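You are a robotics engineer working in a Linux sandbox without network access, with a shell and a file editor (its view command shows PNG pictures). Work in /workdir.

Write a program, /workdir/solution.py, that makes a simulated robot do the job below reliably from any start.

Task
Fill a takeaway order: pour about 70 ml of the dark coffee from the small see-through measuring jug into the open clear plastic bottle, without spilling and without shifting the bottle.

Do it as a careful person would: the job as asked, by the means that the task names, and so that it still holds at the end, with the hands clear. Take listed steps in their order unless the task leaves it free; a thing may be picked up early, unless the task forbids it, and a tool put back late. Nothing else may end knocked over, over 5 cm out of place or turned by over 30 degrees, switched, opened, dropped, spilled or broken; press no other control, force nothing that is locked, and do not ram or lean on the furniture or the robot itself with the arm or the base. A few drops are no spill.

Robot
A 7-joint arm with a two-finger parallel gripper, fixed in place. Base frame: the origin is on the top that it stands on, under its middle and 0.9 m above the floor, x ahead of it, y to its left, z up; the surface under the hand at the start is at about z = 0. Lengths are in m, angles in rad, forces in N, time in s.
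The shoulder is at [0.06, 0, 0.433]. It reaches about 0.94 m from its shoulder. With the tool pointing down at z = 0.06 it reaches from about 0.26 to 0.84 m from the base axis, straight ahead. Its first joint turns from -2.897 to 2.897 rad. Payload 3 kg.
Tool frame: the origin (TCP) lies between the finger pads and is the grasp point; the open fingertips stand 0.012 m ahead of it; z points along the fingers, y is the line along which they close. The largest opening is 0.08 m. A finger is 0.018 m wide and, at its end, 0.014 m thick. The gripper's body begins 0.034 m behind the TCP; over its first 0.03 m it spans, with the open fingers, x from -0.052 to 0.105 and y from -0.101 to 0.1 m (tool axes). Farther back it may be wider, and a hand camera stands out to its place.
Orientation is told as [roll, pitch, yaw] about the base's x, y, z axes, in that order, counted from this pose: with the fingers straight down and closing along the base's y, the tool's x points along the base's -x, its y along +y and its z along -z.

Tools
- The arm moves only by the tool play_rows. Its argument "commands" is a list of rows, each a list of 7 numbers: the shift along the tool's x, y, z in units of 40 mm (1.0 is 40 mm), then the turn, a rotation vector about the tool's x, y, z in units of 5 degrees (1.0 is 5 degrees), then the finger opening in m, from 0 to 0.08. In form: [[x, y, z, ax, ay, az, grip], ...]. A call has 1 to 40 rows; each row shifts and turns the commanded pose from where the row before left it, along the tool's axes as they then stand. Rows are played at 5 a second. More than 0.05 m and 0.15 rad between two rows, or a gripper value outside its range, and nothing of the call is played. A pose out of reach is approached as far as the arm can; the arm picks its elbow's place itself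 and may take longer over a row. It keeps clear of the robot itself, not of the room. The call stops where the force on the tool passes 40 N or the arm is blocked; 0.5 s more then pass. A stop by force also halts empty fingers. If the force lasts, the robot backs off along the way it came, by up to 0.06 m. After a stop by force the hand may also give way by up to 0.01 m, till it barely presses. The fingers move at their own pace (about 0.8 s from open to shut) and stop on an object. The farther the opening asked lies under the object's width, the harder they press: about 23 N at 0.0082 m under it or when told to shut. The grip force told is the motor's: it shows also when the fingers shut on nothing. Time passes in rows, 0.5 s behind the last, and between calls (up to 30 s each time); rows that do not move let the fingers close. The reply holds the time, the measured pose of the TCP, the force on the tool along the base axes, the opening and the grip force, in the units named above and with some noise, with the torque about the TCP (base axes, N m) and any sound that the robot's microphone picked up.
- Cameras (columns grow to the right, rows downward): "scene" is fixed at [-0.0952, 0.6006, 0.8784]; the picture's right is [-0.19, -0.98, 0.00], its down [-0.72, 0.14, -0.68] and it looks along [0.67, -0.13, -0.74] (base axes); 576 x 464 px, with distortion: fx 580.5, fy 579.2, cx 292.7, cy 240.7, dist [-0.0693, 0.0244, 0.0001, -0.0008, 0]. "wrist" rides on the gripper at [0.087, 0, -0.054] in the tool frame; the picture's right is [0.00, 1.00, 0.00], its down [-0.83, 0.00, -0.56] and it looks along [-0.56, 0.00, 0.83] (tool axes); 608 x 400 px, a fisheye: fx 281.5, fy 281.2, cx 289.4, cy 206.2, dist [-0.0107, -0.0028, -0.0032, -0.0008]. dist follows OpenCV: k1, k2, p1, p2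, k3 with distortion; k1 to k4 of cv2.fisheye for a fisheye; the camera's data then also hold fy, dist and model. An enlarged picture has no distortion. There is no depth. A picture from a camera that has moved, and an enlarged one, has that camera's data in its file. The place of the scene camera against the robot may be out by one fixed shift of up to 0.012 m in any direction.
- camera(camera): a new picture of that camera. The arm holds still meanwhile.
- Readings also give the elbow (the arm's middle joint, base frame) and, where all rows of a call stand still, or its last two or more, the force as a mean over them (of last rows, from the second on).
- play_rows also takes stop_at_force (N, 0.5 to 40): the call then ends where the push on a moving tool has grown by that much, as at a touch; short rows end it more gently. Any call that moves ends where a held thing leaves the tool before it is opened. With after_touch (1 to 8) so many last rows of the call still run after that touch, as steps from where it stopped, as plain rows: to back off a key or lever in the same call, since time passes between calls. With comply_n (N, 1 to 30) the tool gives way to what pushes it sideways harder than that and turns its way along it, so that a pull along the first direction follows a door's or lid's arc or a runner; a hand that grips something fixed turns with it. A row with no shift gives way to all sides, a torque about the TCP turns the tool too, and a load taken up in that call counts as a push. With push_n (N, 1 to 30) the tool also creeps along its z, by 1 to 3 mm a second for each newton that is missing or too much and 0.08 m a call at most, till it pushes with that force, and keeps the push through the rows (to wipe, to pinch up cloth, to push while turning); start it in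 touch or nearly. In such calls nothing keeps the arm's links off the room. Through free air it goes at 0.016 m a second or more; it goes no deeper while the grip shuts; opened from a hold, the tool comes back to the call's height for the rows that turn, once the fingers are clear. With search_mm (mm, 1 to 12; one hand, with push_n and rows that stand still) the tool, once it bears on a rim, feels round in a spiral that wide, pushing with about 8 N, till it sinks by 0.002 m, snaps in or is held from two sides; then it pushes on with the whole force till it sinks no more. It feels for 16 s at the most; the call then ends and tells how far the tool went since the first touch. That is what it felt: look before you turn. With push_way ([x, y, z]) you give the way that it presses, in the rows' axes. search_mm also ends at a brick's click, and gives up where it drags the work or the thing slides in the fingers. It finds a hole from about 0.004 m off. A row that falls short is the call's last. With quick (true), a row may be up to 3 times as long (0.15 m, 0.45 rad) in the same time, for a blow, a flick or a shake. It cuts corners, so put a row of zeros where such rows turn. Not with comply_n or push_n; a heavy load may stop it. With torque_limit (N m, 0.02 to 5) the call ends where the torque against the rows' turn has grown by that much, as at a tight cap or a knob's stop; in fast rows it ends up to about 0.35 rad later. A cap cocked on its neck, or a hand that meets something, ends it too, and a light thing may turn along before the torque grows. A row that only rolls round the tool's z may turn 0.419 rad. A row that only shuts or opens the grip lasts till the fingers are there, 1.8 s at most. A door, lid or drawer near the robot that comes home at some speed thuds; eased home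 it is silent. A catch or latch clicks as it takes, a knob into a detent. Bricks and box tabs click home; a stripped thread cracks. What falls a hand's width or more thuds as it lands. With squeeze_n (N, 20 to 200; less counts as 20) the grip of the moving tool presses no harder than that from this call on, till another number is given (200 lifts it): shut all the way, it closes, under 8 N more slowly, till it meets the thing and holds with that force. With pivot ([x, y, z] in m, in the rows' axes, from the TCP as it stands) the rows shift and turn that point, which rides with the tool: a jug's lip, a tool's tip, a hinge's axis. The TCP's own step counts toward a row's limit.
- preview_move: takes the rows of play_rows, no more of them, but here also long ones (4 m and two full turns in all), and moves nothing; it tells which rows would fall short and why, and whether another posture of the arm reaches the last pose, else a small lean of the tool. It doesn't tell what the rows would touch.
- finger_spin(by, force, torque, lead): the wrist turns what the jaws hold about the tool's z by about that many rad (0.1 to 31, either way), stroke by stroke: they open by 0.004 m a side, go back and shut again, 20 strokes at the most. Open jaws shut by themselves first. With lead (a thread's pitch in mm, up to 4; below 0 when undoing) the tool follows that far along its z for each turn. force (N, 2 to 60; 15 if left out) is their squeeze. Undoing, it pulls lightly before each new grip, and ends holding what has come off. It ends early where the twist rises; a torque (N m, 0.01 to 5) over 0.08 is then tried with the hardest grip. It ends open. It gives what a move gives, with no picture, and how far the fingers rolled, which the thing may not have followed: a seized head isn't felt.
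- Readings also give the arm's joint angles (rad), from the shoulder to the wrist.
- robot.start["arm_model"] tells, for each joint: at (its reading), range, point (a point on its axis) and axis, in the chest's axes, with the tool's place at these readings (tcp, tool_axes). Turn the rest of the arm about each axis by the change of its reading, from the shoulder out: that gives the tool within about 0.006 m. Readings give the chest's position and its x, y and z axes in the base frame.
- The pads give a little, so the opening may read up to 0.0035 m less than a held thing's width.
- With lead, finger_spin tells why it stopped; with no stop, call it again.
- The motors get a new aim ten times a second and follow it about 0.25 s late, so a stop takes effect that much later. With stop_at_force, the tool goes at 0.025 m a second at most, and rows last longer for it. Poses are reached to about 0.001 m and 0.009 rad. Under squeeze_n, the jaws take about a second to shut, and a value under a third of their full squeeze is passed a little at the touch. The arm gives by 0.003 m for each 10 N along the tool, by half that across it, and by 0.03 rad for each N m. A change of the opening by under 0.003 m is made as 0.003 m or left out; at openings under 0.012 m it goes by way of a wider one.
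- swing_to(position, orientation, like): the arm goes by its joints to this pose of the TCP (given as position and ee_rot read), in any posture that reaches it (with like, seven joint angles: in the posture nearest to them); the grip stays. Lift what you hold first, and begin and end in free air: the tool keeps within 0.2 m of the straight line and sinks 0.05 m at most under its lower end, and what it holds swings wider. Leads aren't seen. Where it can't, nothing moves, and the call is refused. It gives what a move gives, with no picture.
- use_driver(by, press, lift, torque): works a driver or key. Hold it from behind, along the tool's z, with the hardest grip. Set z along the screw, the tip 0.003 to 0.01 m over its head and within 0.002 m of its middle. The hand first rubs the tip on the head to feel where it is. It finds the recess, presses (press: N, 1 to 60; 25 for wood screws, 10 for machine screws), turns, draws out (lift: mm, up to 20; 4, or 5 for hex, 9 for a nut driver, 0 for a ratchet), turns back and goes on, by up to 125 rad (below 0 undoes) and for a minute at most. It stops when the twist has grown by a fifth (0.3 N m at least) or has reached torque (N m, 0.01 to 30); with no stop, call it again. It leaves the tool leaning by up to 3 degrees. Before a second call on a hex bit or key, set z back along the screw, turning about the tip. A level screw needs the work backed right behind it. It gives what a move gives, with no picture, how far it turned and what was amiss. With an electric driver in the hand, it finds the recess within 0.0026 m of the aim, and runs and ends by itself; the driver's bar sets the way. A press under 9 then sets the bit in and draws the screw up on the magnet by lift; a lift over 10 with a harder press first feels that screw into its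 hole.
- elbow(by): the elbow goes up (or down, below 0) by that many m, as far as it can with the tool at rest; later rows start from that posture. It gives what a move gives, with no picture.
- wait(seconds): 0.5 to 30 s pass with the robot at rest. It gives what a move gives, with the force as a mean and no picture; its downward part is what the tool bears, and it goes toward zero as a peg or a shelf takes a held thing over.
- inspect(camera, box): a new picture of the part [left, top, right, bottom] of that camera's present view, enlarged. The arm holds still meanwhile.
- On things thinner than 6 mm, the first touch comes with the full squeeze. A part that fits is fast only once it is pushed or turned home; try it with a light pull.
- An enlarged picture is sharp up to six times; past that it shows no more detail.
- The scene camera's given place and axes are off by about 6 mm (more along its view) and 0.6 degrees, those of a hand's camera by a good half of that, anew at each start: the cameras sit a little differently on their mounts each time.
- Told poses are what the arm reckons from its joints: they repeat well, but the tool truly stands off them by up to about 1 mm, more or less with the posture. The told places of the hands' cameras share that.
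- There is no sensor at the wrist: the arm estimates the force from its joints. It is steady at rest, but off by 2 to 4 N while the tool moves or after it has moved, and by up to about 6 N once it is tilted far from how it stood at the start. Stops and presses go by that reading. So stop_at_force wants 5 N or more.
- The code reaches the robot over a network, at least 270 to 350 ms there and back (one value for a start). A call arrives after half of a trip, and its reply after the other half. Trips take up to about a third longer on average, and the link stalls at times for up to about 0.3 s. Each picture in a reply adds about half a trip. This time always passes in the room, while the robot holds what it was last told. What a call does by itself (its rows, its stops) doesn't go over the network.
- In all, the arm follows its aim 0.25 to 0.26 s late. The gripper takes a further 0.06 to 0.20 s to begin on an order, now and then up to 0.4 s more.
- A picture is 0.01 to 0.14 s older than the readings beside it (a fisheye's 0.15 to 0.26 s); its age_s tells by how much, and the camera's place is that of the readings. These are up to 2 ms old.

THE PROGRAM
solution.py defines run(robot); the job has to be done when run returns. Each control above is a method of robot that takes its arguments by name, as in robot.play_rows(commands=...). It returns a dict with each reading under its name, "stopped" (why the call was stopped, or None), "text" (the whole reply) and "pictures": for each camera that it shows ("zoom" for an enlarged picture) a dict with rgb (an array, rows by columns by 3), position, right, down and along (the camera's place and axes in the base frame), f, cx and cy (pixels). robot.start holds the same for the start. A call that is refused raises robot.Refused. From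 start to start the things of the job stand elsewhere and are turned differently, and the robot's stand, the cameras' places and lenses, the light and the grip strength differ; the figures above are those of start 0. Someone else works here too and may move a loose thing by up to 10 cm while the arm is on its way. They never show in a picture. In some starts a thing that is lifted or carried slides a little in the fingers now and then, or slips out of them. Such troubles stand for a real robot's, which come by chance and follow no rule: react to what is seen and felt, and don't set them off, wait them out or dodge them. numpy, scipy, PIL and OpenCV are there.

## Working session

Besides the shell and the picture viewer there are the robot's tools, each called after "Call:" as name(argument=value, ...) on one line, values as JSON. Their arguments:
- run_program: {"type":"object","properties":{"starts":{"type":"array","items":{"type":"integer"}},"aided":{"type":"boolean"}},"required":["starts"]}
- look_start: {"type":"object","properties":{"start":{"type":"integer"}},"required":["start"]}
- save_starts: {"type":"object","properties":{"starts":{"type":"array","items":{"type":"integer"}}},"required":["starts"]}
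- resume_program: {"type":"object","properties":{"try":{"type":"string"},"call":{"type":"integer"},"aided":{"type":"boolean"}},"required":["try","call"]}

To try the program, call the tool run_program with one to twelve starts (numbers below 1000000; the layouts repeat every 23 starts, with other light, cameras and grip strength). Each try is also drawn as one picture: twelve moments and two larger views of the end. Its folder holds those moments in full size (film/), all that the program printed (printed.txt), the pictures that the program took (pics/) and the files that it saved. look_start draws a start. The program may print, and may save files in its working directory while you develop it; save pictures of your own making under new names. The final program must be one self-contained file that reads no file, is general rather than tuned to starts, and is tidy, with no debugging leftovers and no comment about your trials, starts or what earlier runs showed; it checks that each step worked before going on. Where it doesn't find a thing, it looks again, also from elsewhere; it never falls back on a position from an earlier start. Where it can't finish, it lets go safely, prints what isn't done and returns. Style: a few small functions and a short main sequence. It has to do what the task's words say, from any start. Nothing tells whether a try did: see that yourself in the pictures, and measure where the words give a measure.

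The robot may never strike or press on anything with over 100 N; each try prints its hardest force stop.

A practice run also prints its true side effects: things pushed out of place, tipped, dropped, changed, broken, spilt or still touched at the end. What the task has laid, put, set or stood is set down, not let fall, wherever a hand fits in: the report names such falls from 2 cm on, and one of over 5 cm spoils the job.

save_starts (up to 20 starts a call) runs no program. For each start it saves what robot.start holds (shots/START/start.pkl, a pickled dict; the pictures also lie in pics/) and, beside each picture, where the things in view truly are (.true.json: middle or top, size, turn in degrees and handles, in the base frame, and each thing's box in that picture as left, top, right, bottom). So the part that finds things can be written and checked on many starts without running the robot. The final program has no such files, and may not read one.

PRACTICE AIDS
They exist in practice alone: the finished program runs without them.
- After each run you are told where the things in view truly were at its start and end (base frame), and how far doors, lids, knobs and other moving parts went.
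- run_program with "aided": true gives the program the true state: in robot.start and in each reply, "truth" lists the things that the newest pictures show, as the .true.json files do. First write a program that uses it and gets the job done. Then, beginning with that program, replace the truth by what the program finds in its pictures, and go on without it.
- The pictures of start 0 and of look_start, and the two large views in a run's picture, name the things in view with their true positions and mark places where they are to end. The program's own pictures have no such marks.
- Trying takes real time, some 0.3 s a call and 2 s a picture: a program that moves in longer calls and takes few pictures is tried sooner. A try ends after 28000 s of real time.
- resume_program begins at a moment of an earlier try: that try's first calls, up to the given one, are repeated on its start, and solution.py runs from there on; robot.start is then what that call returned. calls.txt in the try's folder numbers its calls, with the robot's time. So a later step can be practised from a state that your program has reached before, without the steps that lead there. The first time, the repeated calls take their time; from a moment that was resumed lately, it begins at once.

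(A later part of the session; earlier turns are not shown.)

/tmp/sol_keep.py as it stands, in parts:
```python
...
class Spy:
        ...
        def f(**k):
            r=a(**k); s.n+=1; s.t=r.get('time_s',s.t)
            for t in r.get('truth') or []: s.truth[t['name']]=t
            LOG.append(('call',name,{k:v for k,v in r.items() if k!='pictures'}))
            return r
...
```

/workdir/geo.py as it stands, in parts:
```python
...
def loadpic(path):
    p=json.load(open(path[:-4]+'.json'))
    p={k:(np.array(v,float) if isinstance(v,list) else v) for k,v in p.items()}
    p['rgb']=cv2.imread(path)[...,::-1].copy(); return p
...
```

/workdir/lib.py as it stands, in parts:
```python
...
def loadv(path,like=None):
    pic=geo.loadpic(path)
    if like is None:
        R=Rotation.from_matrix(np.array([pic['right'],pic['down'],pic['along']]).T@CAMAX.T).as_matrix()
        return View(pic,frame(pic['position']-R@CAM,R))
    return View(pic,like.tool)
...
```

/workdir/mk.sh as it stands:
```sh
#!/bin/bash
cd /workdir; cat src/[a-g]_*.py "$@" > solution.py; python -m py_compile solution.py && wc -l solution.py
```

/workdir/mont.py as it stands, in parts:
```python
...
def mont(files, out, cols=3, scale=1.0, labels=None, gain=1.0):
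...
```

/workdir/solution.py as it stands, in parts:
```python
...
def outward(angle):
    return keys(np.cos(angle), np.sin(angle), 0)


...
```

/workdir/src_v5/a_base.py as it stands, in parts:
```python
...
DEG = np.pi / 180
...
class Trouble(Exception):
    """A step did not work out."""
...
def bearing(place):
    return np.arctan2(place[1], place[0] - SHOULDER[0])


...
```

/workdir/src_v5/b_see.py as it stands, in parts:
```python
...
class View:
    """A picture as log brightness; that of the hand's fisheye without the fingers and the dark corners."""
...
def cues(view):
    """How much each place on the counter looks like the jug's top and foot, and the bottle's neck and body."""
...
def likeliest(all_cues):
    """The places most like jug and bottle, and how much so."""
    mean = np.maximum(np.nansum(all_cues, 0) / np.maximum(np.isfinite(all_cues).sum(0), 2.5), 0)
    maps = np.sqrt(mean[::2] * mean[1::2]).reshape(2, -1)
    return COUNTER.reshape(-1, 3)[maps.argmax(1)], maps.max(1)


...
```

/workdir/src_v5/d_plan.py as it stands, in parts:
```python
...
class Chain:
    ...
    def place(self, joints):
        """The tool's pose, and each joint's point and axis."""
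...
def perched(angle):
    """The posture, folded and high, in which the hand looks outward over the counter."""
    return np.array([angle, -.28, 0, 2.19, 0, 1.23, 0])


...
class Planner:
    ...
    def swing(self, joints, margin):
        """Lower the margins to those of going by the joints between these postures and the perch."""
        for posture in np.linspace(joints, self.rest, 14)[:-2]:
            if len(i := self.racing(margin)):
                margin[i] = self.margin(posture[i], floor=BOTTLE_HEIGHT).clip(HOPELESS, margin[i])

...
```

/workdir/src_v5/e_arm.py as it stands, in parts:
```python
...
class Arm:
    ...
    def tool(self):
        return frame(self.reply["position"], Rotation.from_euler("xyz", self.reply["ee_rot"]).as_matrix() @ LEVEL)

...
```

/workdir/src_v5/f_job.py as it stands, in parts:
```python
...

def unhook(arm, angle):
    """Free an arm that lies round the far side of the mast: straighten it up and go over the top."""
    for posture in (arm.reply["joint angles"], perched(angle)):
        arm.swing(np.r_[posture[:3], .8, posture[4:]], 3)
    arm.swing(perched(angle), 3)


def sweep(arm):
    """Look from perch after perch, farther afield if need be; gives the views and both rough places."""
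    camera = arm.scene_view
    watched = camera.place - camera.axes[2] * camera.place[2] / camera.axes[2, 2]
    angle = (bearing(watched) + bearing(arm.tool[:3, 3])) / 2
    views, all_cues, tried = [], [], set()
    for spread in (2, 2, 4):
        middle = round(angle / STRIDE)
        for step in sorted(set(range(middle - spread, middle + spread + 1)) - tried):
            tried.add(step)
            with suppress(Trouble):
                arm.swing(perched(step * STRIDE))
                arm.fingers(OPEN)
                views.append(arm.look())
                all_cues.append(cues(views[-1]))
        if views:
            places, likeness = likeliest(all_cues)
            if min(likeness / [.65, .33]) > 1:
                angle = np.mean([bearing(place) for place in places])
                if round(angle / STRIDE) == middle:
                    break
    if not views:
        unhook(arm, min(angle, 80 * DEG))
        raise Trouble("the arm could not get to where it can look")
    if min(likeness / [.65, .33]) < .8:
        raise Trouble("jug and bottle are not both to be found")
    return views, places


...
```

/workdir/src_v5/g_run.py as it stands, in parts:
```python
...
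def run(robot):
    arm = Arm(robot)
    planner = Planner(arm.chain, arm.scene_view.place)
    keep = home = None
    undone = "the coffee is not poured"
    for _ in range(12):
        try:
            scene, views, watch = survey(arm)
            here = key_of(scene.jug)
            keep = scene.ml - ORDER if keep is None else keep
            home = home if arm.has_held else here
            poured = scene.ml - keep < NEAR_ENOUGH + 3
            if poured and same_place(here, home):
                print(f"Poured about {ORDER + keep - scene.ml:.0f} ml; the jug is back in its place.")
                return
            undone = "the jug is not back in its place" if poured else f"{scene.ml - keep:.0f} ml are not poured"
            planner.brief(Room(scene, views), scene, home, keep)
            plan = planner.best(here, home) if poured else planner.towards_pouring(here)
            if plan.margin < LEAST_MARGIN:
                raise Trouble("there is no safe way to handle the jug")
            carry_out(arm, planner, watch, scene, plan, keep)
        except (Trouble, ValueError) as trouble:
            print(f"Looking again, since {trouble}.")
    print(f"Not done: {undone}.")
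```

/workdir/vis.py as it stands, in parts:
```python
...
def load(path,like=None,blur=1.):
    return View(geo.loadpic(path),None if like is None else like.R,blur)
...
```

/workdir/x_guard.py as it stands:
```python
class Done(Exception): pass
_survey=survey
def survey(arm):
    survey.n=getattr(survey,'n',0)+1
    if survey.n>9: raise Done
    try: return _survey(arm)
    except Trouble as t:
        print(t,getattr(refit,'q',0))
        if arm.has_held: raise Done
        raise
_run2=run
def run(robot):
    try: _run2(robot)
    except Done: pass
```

View /workdir/viz/a.png

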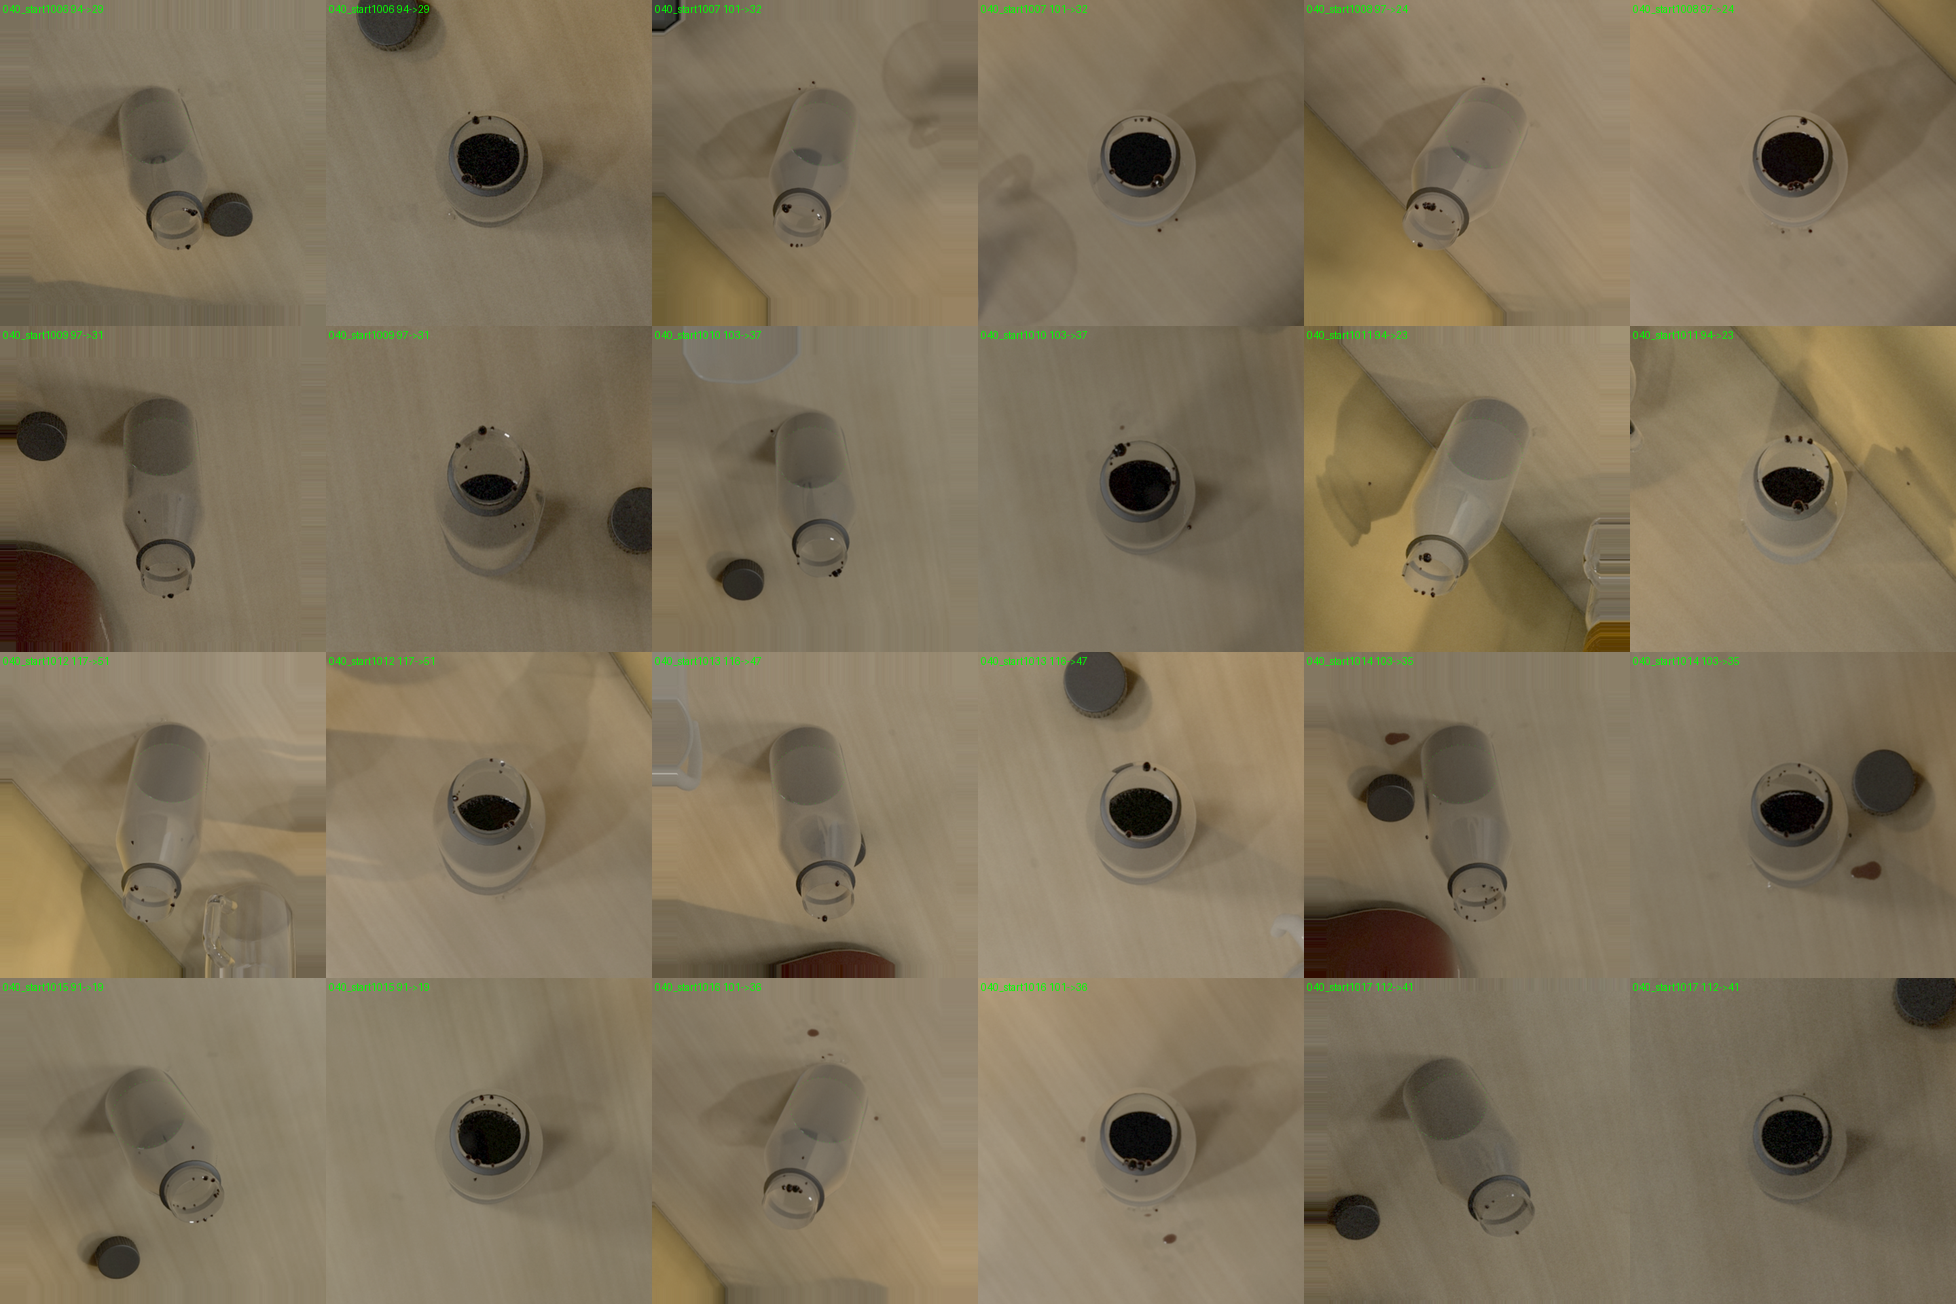

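```bash
cd /workdir && cat > v_raw.py <<'E'
from lib import *
d=sys.argv[1]; a,b=int(sys.argv[2]),int(sys.argv[3]); kind=sys.argv[4] if len(sys.argv)>4 else 'wrist'
fs=[f for f in sorted(glob.glob(d+'/pics/*%s.png'%kind)) if a<=int(f.split('/')[-1][:3])<=b]
ims=[cv2.resize((255*(geo.loadpic(f)['rgb']/255.)**.6).astype(np.uint8),(608,400) if kind=='wrist' else (480,480)) for f in fs]
mont(ims,'viz/a.png',3 if len(ims)<=9 else 4,scale=1 if len(ims)<=9 else .78,labels=[f.split('/')[-1] for f in fs])
E
ls runs/040_start1014/pics/*.png | xargs -n1 basename | tr '\n' ' '; OMP_NUM_THREADS=1 python v_raw.py runs/040_start1014 66 112
```

```text
000_scene.png 000_wrist.png 002_wrist.png 005_wrist.png 007_wrist.png 010_wrist.png 014_wrist.png 016_zoom.png 019_zoom.png 020_zoom.png 023_wrist.png 024_zoom.png 026_wrist.png 027_zoom.png 038_wrist.png 040_wrist.png 044_wrist.png 047_wrist.png 049_wrist.png 052_wrist.png 054_wrist.png 057_wrist.png 059_wrist.png 062_wrist.png 064_wrist.png 067_wrist.png 069_wrist.png 072_wrist.png 074_wrist.png 076_wrist.png 079_wrist.png 081_wrist.png 084_wrist.png 086_wrist.png 088_wrist.png 091_wrist.png 095_wrist.png 097_wrist.png 100_wrist.png 102_wrist.png 114_wrist.png 116_wrist.png 118_wrist.png 121_wrist.png 123_wrist.png 125_zoom.png 127_zoom.png 128_zoom.png 131_wrist.png 132_zoom.png 134_wrist.png 136_zoom.png 
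```

View /workdir/viz/a.png

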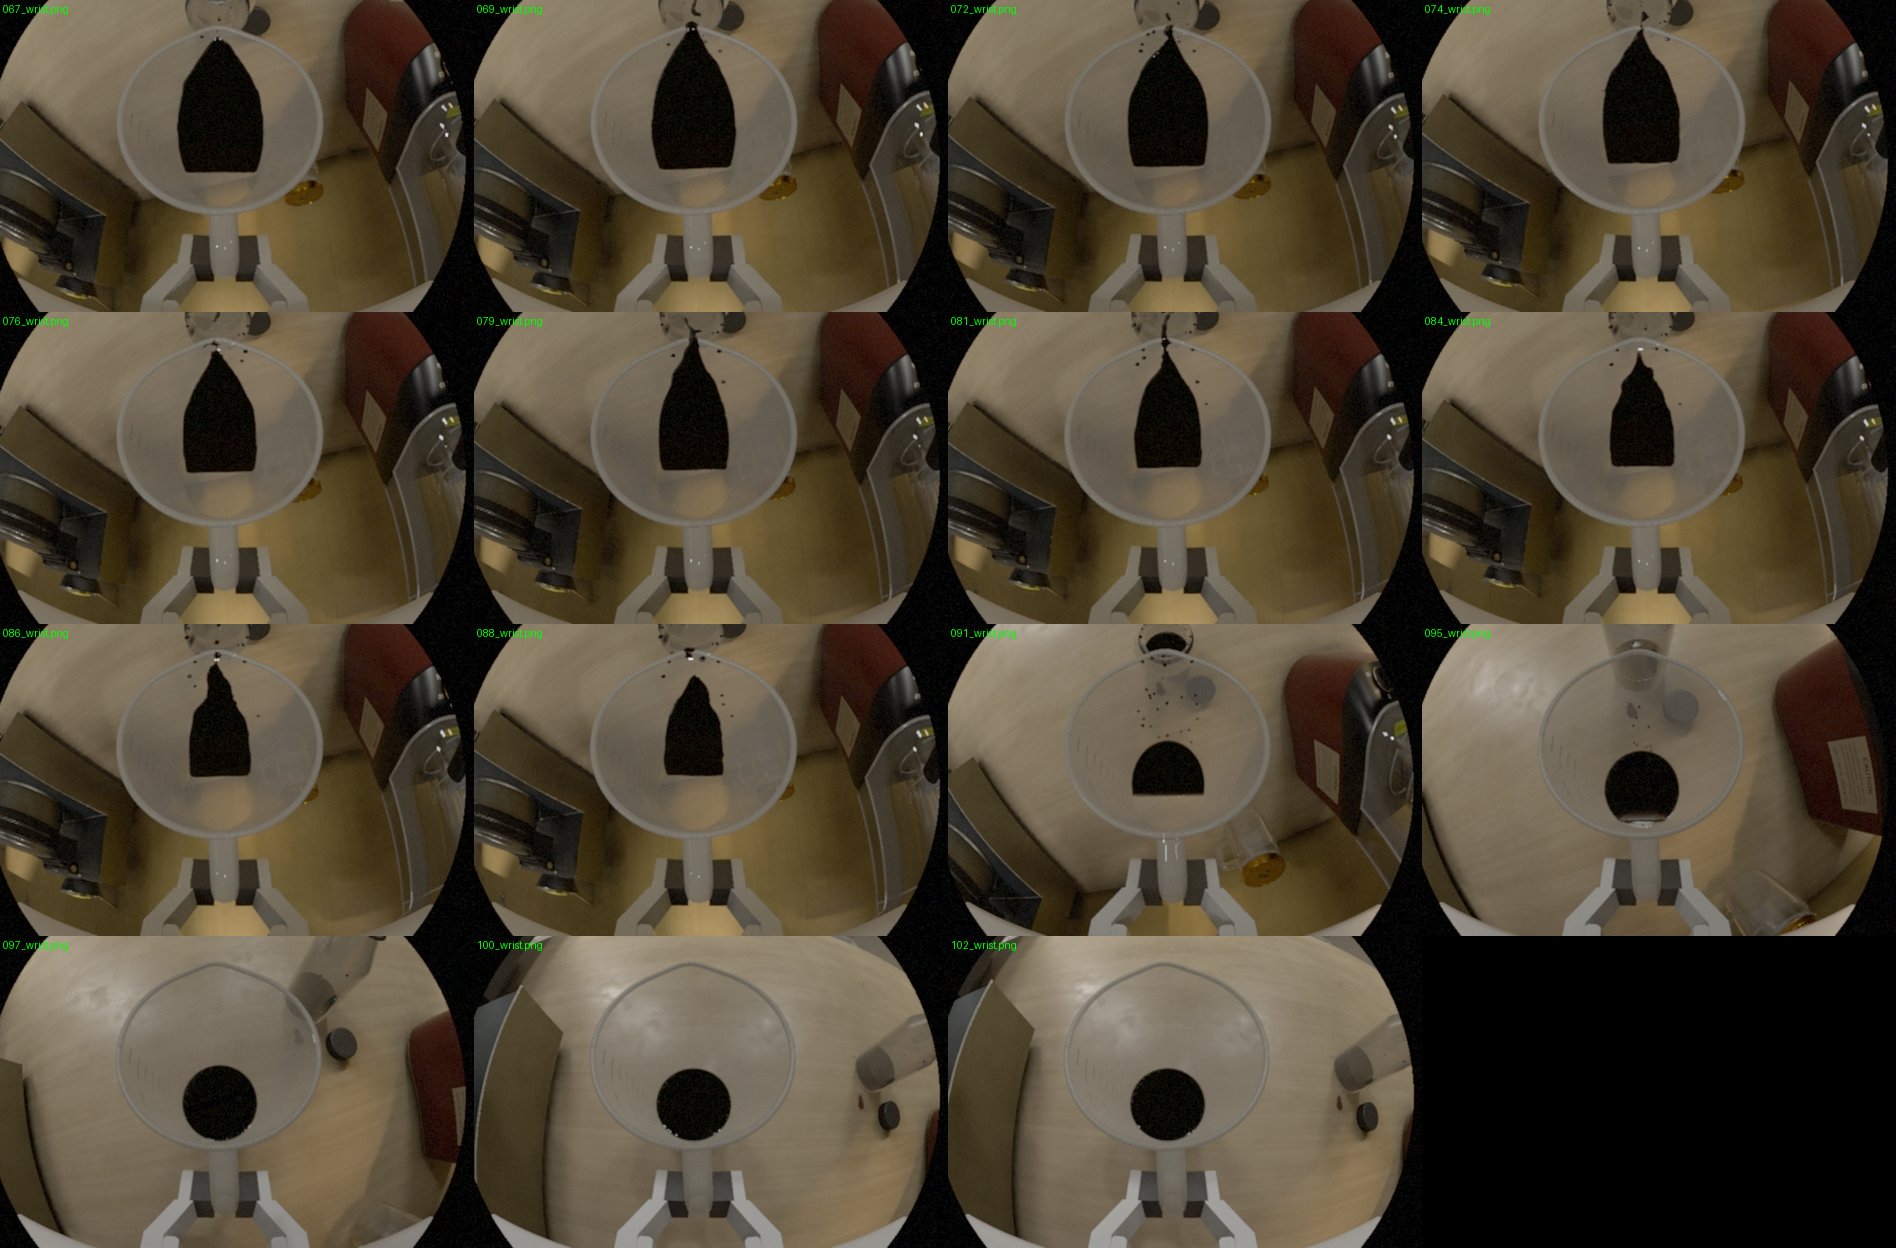

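```bash
cd /workdir && cp solution.py final_v5.py && cat > x_miss.py <<'E'

_pour=pour
def pour(jug,keep):
    jug.scene.bottle=jug.scene.bottle-MISS*outward(jug.key[3])
    _pour(jug,keep)
MISS=.009
E
./mk.sh x_log.py x_guard.py x_miss.py
```

```text
1086 solution.py
```

Call:
run_program(starts=[1014], aided=true)

```text
start 1014: the program ran to its end; ended at 199 s after 110 calls; force stops 0; side effects: none; picture: runs/041_start1014/film.png
truly, at the start (base frame, m): measuring jug middle [0.295, 0.52, 0.061], turned 3.0 degrees; takeaway bottle middle [0.226, 0.766, 0.084], turned -88.0 degrees; waffle iron lid middle [0.361, 0.182, 0.227], turned to -0.0 degrees (shut 0.0, open 86.0); waffle heat dial middle [0.182, 0.281, 0.064], turned to 0.0 degrees (shut 0.0, open 210.0)
truly, at the end (base frame, m): measuring jug middle [0.295, 0.52, 0.061], turned 4.0 degrees; takeaway bottle middle [0.226, 0.766, 0.084], turned -88.0 degrees; waffle iron lid middle [0.361, 0.182, 0.227], turned to -0.0 degrees (shut 0.0, open 86.0); pastry brush middle [0.587, 0.243, 0.319], turned 12.0 degrees; steel dish middle [0.552, 0.202, 0.3], turned -90.0 degrees; butter lump middle [0.547, 0.179, 0.31], turned -90.0 degrees
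truly, parts that move: waffle iron lid turns from 0 (shut) to 86 (open) degrees: -0 at the start, -0 to -0 on the way, -0 at the end; waffle heat dial turns from 0 (shut) to 210 (open) degrees: 0 at the start, 0 to 0 on the way, 0 at the end; blender hood turns from 0 (shut) to 98 (open) degrees: -0 at the start, -0 to -0 on the way, -0 at the end; blender speed dial turns from 0 (shut) to 120 (open) degrees: 0 at the start, 0 to 0 on the way, 0 at the end; drive coupling turns from 0 (shut) to 360 (open) degrees: 0 at the start, 0 to 0 on the way, 0 at the end; frothing disc turns from 0 (shut) to 360 (open) degrees: 0 at the start, 0 to 0 on the way, 0 at the end; pulse key slides from 0 (shut) to 2 (open) mm: -0 at the start, -0 to -0 on the way, -0 at the end
t40 pour  [  0. -49.] s13 m24 ml 102
Poured about 68 ml; the jug is back in its place.
```

```bash
cd /workdir && cp final_v5.py solution.py && OMP_NUM_THREADS=1 python v_fin.py runs/041_start1014
```

```text
041_start1014 jug 102 -> 34 = 68 ml;  bottle level 30.0 mm = 68 ml (edge 0.098)
```

View /workdir/viz/a.png

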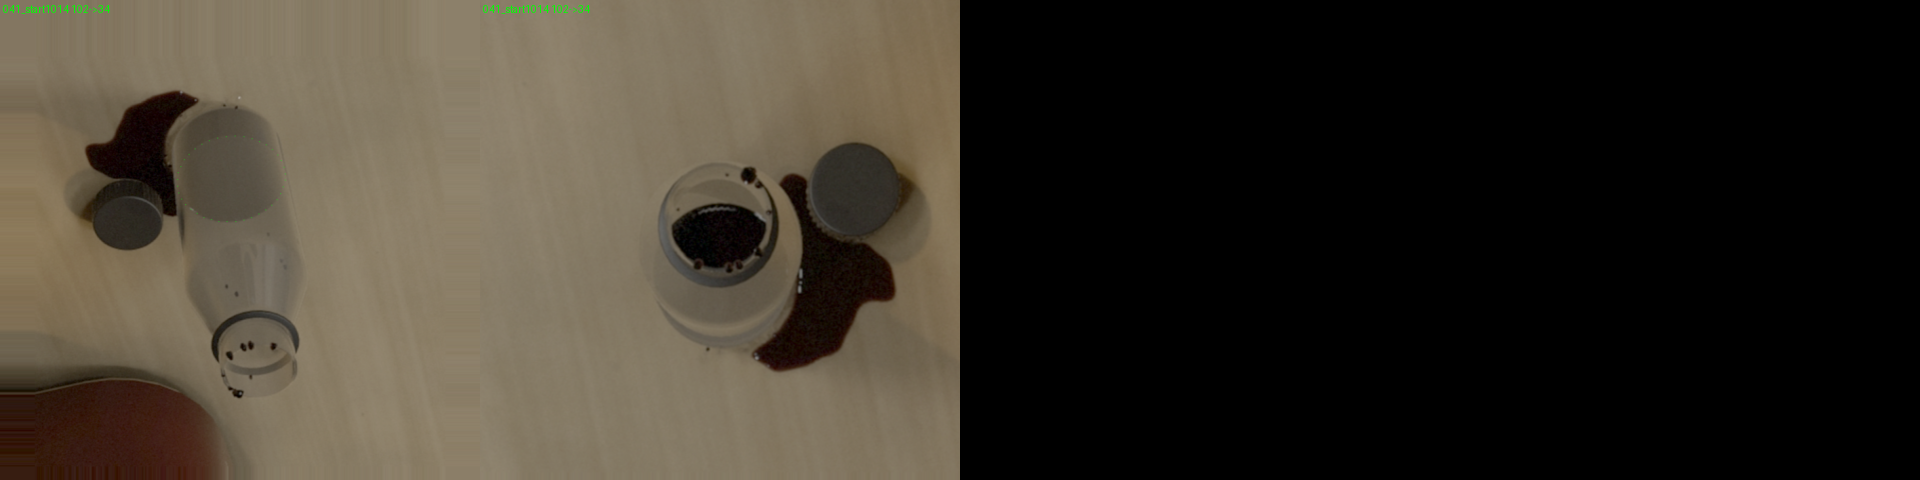

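```bash
cd /workdir && sed -i 's/^MISS=.009/MISS=.0125/' x_miss.py && ./mk.sh x_log.py x_guard.py x_miss.py
```

```text
1086 solution.py
```

Call:
run_program(starts=[1014], aided=true)

```text
start 1014: the program ran to its end; ended at 194 s after 110 calls; force stops 0; side effects: spilled 9 ml or g; something was spilt; picture: runs/042_start1014/film.png
truly, at the start (base frame, m): measuring jug middle [0.295, 0.52, 0.061], turned 3.0 degrees; takeaway bottle middle [0.226, 0.766, 0.084], turned -88.0 degrees; waffle iron lid middle [0.361, 0.182, 0.227], turned to -0.0 degrees (shut 0.0, open 86.0); waffle heat dial middle [0.182, 0.281, 0.064], turned to 0.0 degrees (shut 0.0, open 210.0)
truly, at the end (base frame, m): measuring jug middle [0.295, 0.519, 0.061], turned 4.0 degrees; takeaway bottle middle [0.226, 0.766, 0.084], turned -88.0 degrees; waffle iron lid middle [0.361, 0.182, 0.227], turned to -0.0 degrees (shut 0.0, open 86.0); pastry brush middle [0.587, 0.243, 0.319], turned 12.0 degrees; steel dish middle [0.552, 0.202, 0.3], turned -90.0 degrees; butter lump middle [0.547, 0.179, 0.31], turned -90.0 degrees
truly, parts that move: waffle iron lid turns from 0 (shut) to 86 (open) degrees: -0 at the start, -0 to -0 on the way, -0 at the end; waffle heat dial turns from 0 (shut) to 210 (open) degrees: 0 at the start, 0 to 0 on the way, 0 at the end; blender hood turns from 0 (shut) to 98 (open) degrees: -0 at the start, -0 to -0 on the way, -0 at the end; blender speed dial turns from 0 (shut) to 120 (open) degrees: 0 at the start, 0 to 0 on the way, 0 at the end; drive coupling turns from 0 (shut) to 360 (open) degrees: 0 at the start, 0 to 0 on the way, 0 at the end; frothing disc turns from 0 (shut) to 360 (open) degrees: 0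 at the start, 0 to 0 on the way, 0 at the end; pulse key slides from 0 (shut) to 2 (open) mm: -0 at the start, -0 to -0 on the way, -0 at the end
t38 pour  [  0. -49.] s12 m24 ml 103
Poured about 69 ml; the jug is back in its place.
```

```bash
cd /workdir && cp final_v5.py solution.py && OMP_NUM_THREADS=1 python v_fin.py runs/042_start1014
```

```text
042_start1014 jug 103 -> 34 = 69 ml;  bottle level 28.5 mm = 64 ml (edge 0.094)
```

View /workdir/viz/a.png

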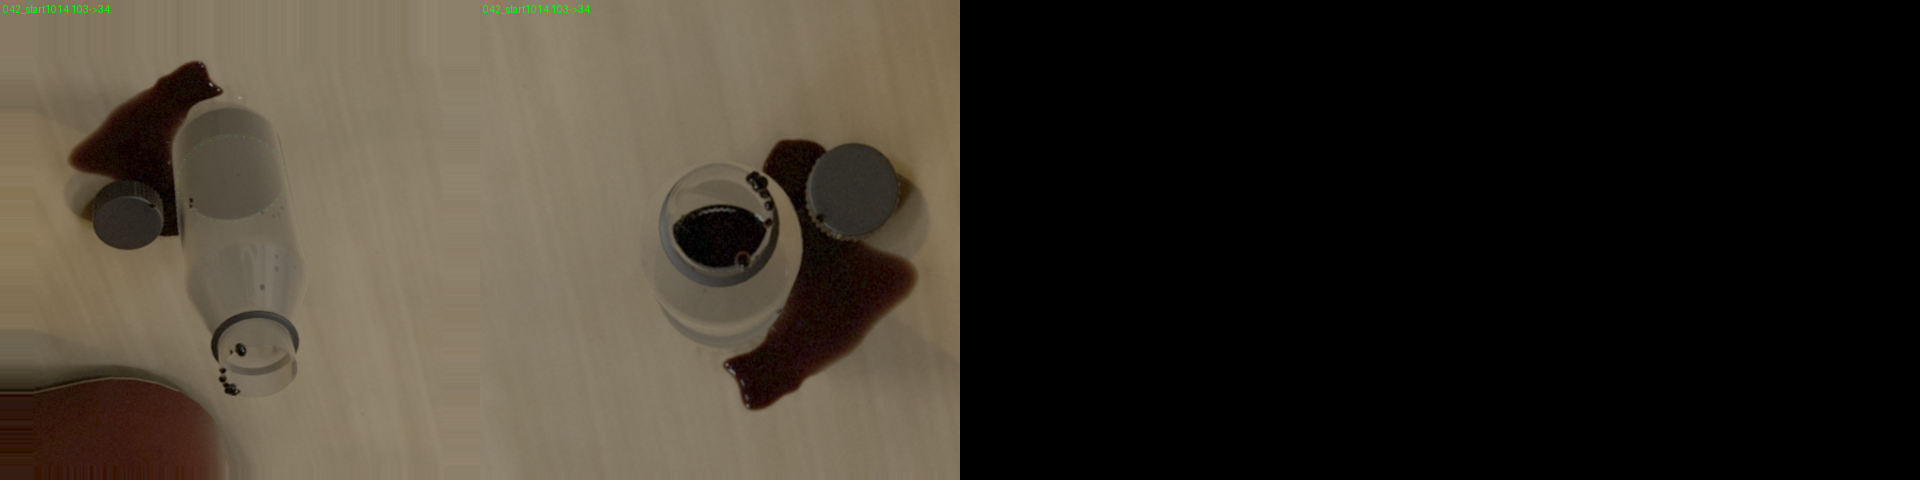

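```bash
cd /workdir && OMP_NUM_THREADS=1 python - <<'E'
from lib import *
d='runs/040_start1010'
fs=[f for f in sorted(glob.glob(d+'/pics/*wrist.png')) if 0<int(f.split('/')[-1][:3])<=45]
V=[loadv(f) for f in fs]; C=[cues(v) for v in V]
print([(f[-13:-10],round(bearing(v.place)/DEG)) for f,v in zip(fs,V)])
for a,b in ((0,1),(0,2),(0,3),(3,5),(3,7),(3,8),(8,11),(8,14),(9,14),(0,14)): print(a,b,*likeliest(C[a:b]))
E
OMP_NUM_THREADS=1 python v_raw.py runs/040_start1010 0 45; cat runs/040_start1010/pics/000_scene.json | head -30 | tr -d '\n '
```

```text
[('007', 144), ('011', 162), ('014', 180), ('020', -18), ('022', 0), ('025', -108), ('027', -90), ('030', 18), ('032', 36), ('035', 36), ('037', 54), ('040', 72), ('042', 90), ('045', 108)]
0 1 [[-0.187  0.883  0.   ]
 [-0.205  0.563  0.   ]] [0.18  0.096]
0 2 [[-0.222  0.72   0.   ]
 [-0.22   0.563  0.   ]] [0.22  0.117]
0 3 [[-0.24   0.508  0.   ]
 [-0.22   0.563  0.   ]] [0.222 0.117]
3 5 [[ 0.683 -0.19   0.   ]
 [ 0.645 -0.167  0.   ]] [0.482 0.254]
3 7 [[ 0.683 -0.19   0.   ]
 [ 0.645 -0.167  0.   ]] [0.482 0.254]
3 8 [[ 0.683 -0.192  0.   ]
 [ 0.645 -0.17   0.   ]] [0.535 0.284]
8 11 [[0.21  0.498 0.   ]
 [0.198 0.658 0.   ]] [0.883 0.506]
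8 14 [[0.21  0.5   0.   ]
 [0.198 0.658 0.   ]] [0.929 0.58 ]
9 14 [[0.21  0.5   0.   ]
 [0.198 0.66  0.   ]] [0.945 0.61 ]
0 14 [[0.21  0.5   0.   ]
 [0.198 0.658 0.   ]] [0.914 0.58 ]
{"position":[0.4772,-0.311,0.9443],"right":[0.8718,0.4898,0.0],"down":[0.288,-0.5126,-0.8089],"along":[-0.3962,0.7052,-0.5879],"f":591.1,"cx":292.7,"cy":240.7,"fy":589.7,"dist":[-0.0693,0.0244,0.0001,-0.0008,0],"model":"radial","age_s":0.035}
```

View /workdir/viz/a.png

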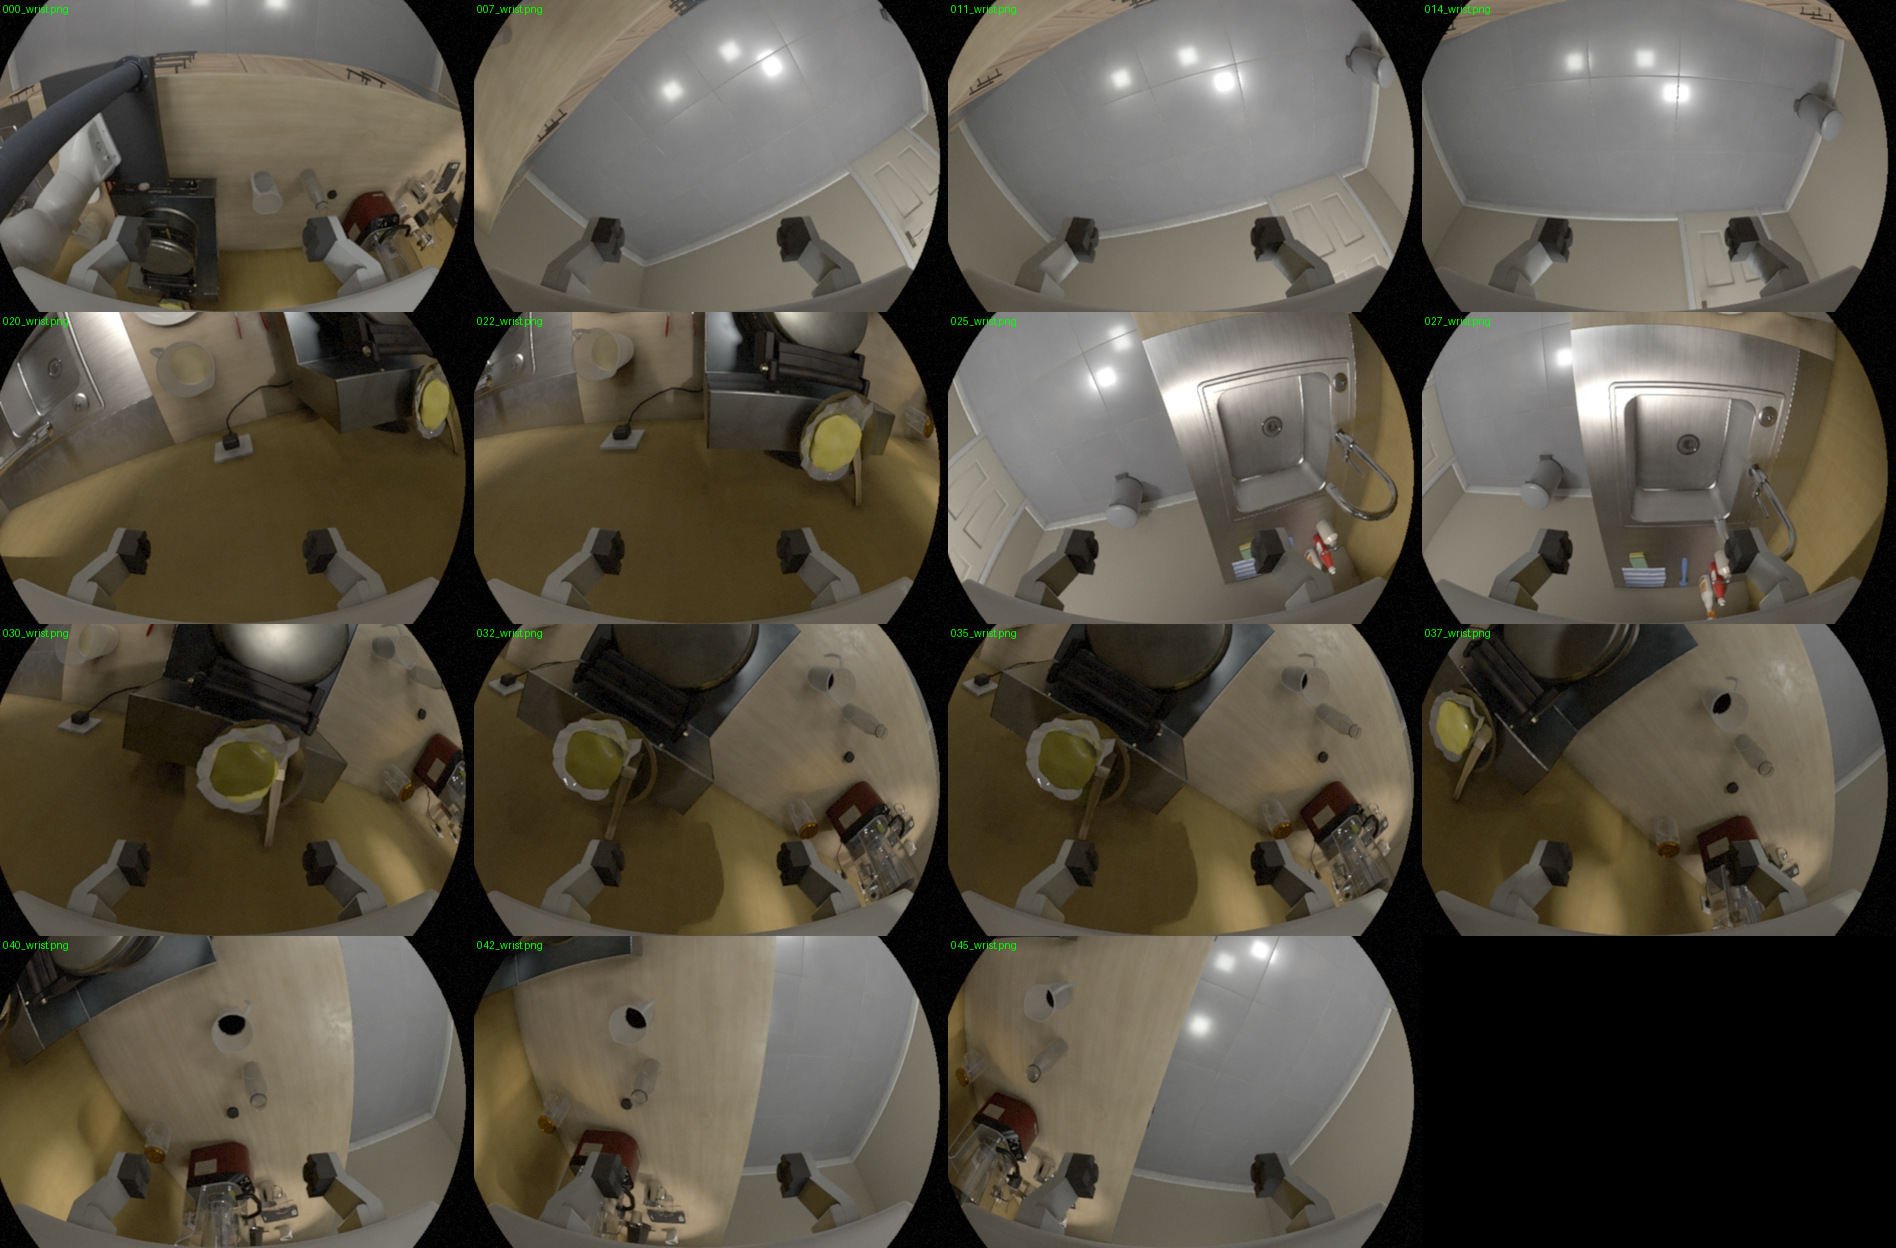

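Call:
save_starts(starts=[1010])

```text
shots/1010: start.pkl, pics/000_scene.true.json, pics/000_wrist.true.json
```

```bash
cd /workdir && cat x_mast.py; OMP_NUM_THREADS=1 python - <<'E'
from lib import *
rows=[]
for f in glob.glob('shots/*/start.pkl'):
    s=pickle.load(open(f,'rb')); c=View(s['pictures']['scene']); w=c.place-c.axes[2]*c.place[2]/c.axes[2,2]
    rows.append((round(bearing(s['position'])/DEG),round(bearing(w)/DEG),f.split('/')[1],np.round(s['position'],2),np.round(s['joint angles'],2),np.round(s['elbow'],2)))
rows.sort(key=lambda r:r[0])
for r in rows[:4]+rows[-14:]: print(*r)
print(len(rows),sorted(r[1] for r in rows))
E
```

```text
def run(robot):
    arm=Arm(robot); np.set_printoptions(precision=3,suppress=True,linewidth=200)
    def short(t): return ' | '.join(l for l in t.split('\n') if not l.startswith(('force','torque','grip','finger','chest','time','ee_rot')))[:330]
    q=np.array(arm.reply['joint angles'])
    a=q.copy(); a[3]=.8
    b=perched(.9); b[3]=.8
    for attempt in range(2):
      try:
        for x in (a,b,perched(.9)):
            arm.swing(x,3); print(short(arm.reply['text']))
        return
      except Trouble as t:
        print(t); a[0]+=.3
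-4 6 7 [ 0.44 -0.03  0.45] [-0.04 -0.54 -0.03  2.56 -0.01  1.12 -0.06] [-0.03  0.    0.75]
6 6 30 [0.48 0.04 0.43] [ 0.05 -0.36  0.05  2.46  0.02  1.04  0.09] [0.02 0.   0.76]
19 50 5 [0.51 0.15 0.41] [ 0.28 -0.19  0.05  2.34  0.01  0.99  0.32] [0.08 0.01 0.76]
26 32 1 [0.39 0.16 0.46] [ 0.43 -0.58  0.02  2.56  0.01  1.16  0.44] [-0.04 -0.04  0.74]
72 49 21 [0.2  0.42 0.44] [ 1.22 -0.33  0.04  2.41  0.01  1.06  1.25] [ 0.05 -0.02  0.76]
72 85 4 [0.18 0.36 0.42] [ 1.22 -0.5   0.03  2.59  0.01  1.05  1.24] [ 0.03 -0.07  0.75]
73 37 2 [0.19 0.42 0.42] [ 1.25 -0.3   0.03  2.43  0.01  1.01  1.27] [ 0.05 -0.01  0.76]
76 26 36 [0.18 0.5  0.5 ] [ 1.26 -0.15  0.06  2.05  0.01  1.23  1.32] [0.07 0.03 0.76]
77 12 19 [0.17 0.45 0.5 ] [ 1.28 -0.29  0.05  2.2   0.02  1.23  1.32] [ 0.05 -0.01  0.76]
80 41 11 [0.14 0.44 0.49] [ 1.35 -0.35  0.04  2.29  0.01  1.2   1.39] [ 0.05 -0.03  0.76]
82 32 32 [0.13 0.47 0.41] [ 1.33 -0.21  0.1   2.35  0.02  1.    1.41] [0.06 0.02 0.76]
89 41 3 [0.07 0.45 0.43] [ 1.14 -0.32  0.39  2.39  0.13  1.05  1.44] [ 0.02 -0.01  0.76]
95 33 15 [0.02 0.45 0.4 ] [ 0.95 -0.32  0.68  2.41  0.23  1.    1.47] [-0.   -0.    0.75]
97 35 6 [0.   0.48 0.45] [ 1.05 -0.26  0.6   2.25  0.16  1.12  1.56] [0.01 0.01 0.76]
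99 79 17 [-0.01  0.44  0.46] [ 0.96 -0.45  0.69  2.35  0.31  1.17  1.48] [-0.03 -0.04  0.74]
111 45 20 [-0.12  0.47  0.41] [ 1.   -0.17  0.91  2.26  0.16  1.    1.81] [0.   0.03 0.75]
117 75 10 [-0.14  0.39  0.51] [ 0.77 -0.83  0.96  2.23  0.65  1.49  1.48] [-0.13 -0.09  0.68]
120 105 1010 [-0.16  0.38  0.51] [ 0.78 -0.87  0.98  2.22  0.69  1.52  1.51] [-0.14 -0.1   0.67]
41 [6, 6, 12, 25, 26, 26, 29, 32, 32, 33, 33, 33, 34, 34, 35, 35, 35, 36, 37, 38, 39, 39, 40, 41, 41, 41, 41, 45, 45, 45, 46, 46, 47, 49, 50, 53, 54, 75, 79, 85, 105]
```

View /workdir/runs/040_start1010/film.png

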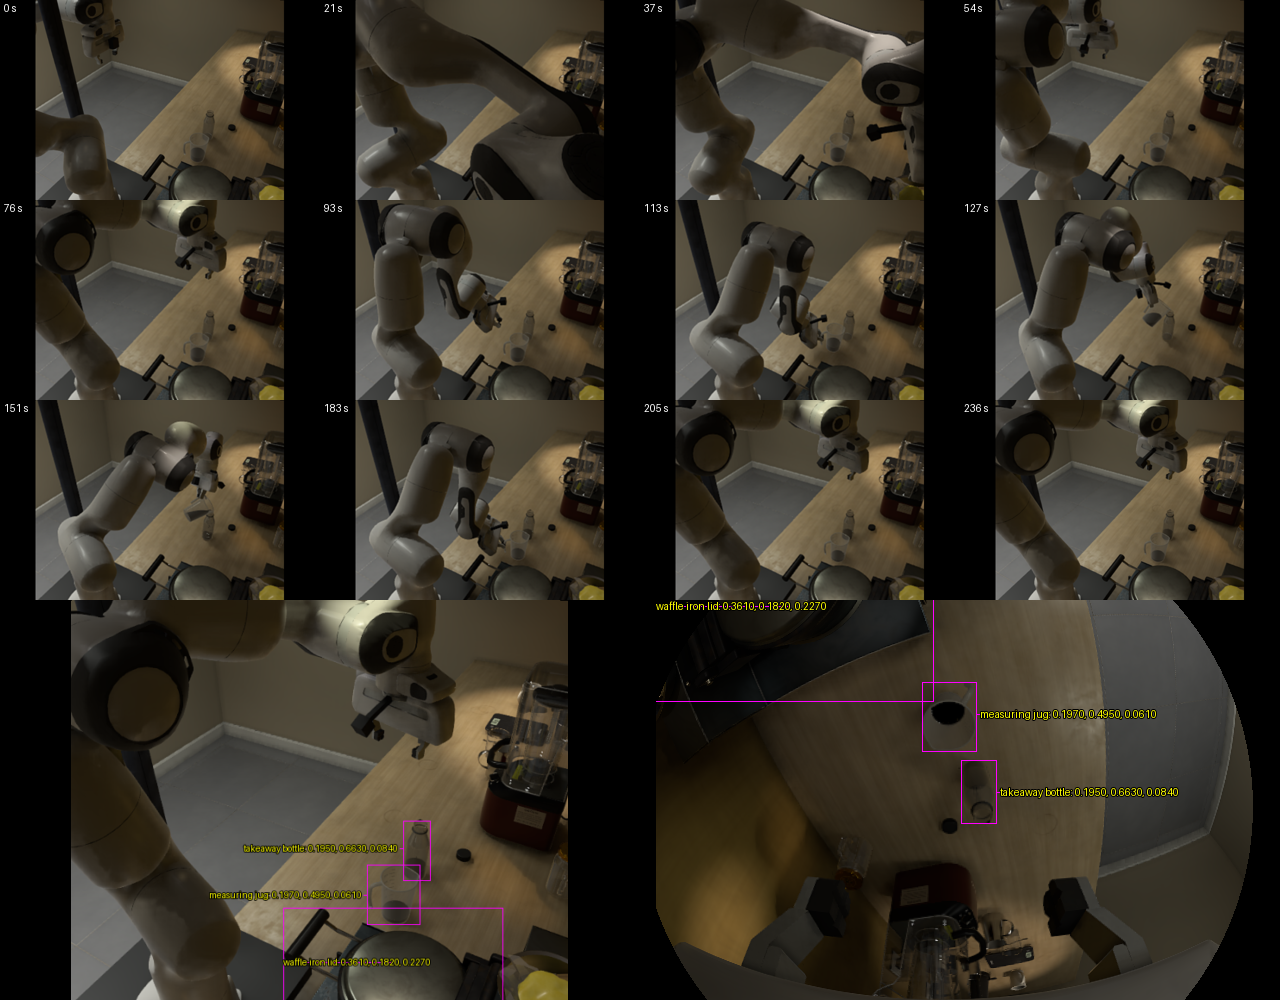

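```bash
cd /workdir && python - <<'E'
def sub(p,*pairs):
    s=open(p).read()
    for a,b in pairs:
        assert s.count(a)==1,(p,a,s.count(a))
        s=s.replace(a,b)
    open(p,'w').write(s)
sub('src/f_job.py',
('''def unhook(arm, angle):
    """Free an arm that lies round the far side of the mast: straighten it up and go over the top."""
    for posture in (arm.reply["joint angles"], perched(angle)):
        arm.swing(np.r_[posture[:3], .8, posture[4:]], 3)
    arm.swing(perched(angle), 3)
''','''def get_ready(arm):
    """Go to a perch. An arm that lies round the far side of the mast is straightened up and goes over the top."""
    perch = perched(min(bearing(arm.tool[:3, 3]), 80 * DEG))
    try:
        arm.swing(perch)
    except Trouble:
        with suppress(Trouble):
            for posture in (arm.reply["joint angles"], perch):
                arm.swing(np.r_[posture[:3], .8, posture[4:]], 3)
            arm.swing(perch, 3)
'''),
('''    if not views:
        unhook(arm, min(angle, 80 * DEG))
        raise Trouble("the arm could not get to where it can look")
    if min(likeness / [.65, .33]) < .8:
''','''    if not views or min(likeness / [.65, .33]) < .8:
'''))
sub('src/g_run.py',
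('''    undone = "the coffee is not poured"
''','''    undone = "the coffee is not poured"
    get_ready(arm)
'''))
E
./mk.sh x_log.py x_guard.py
```

```text
1083 solution.py
```

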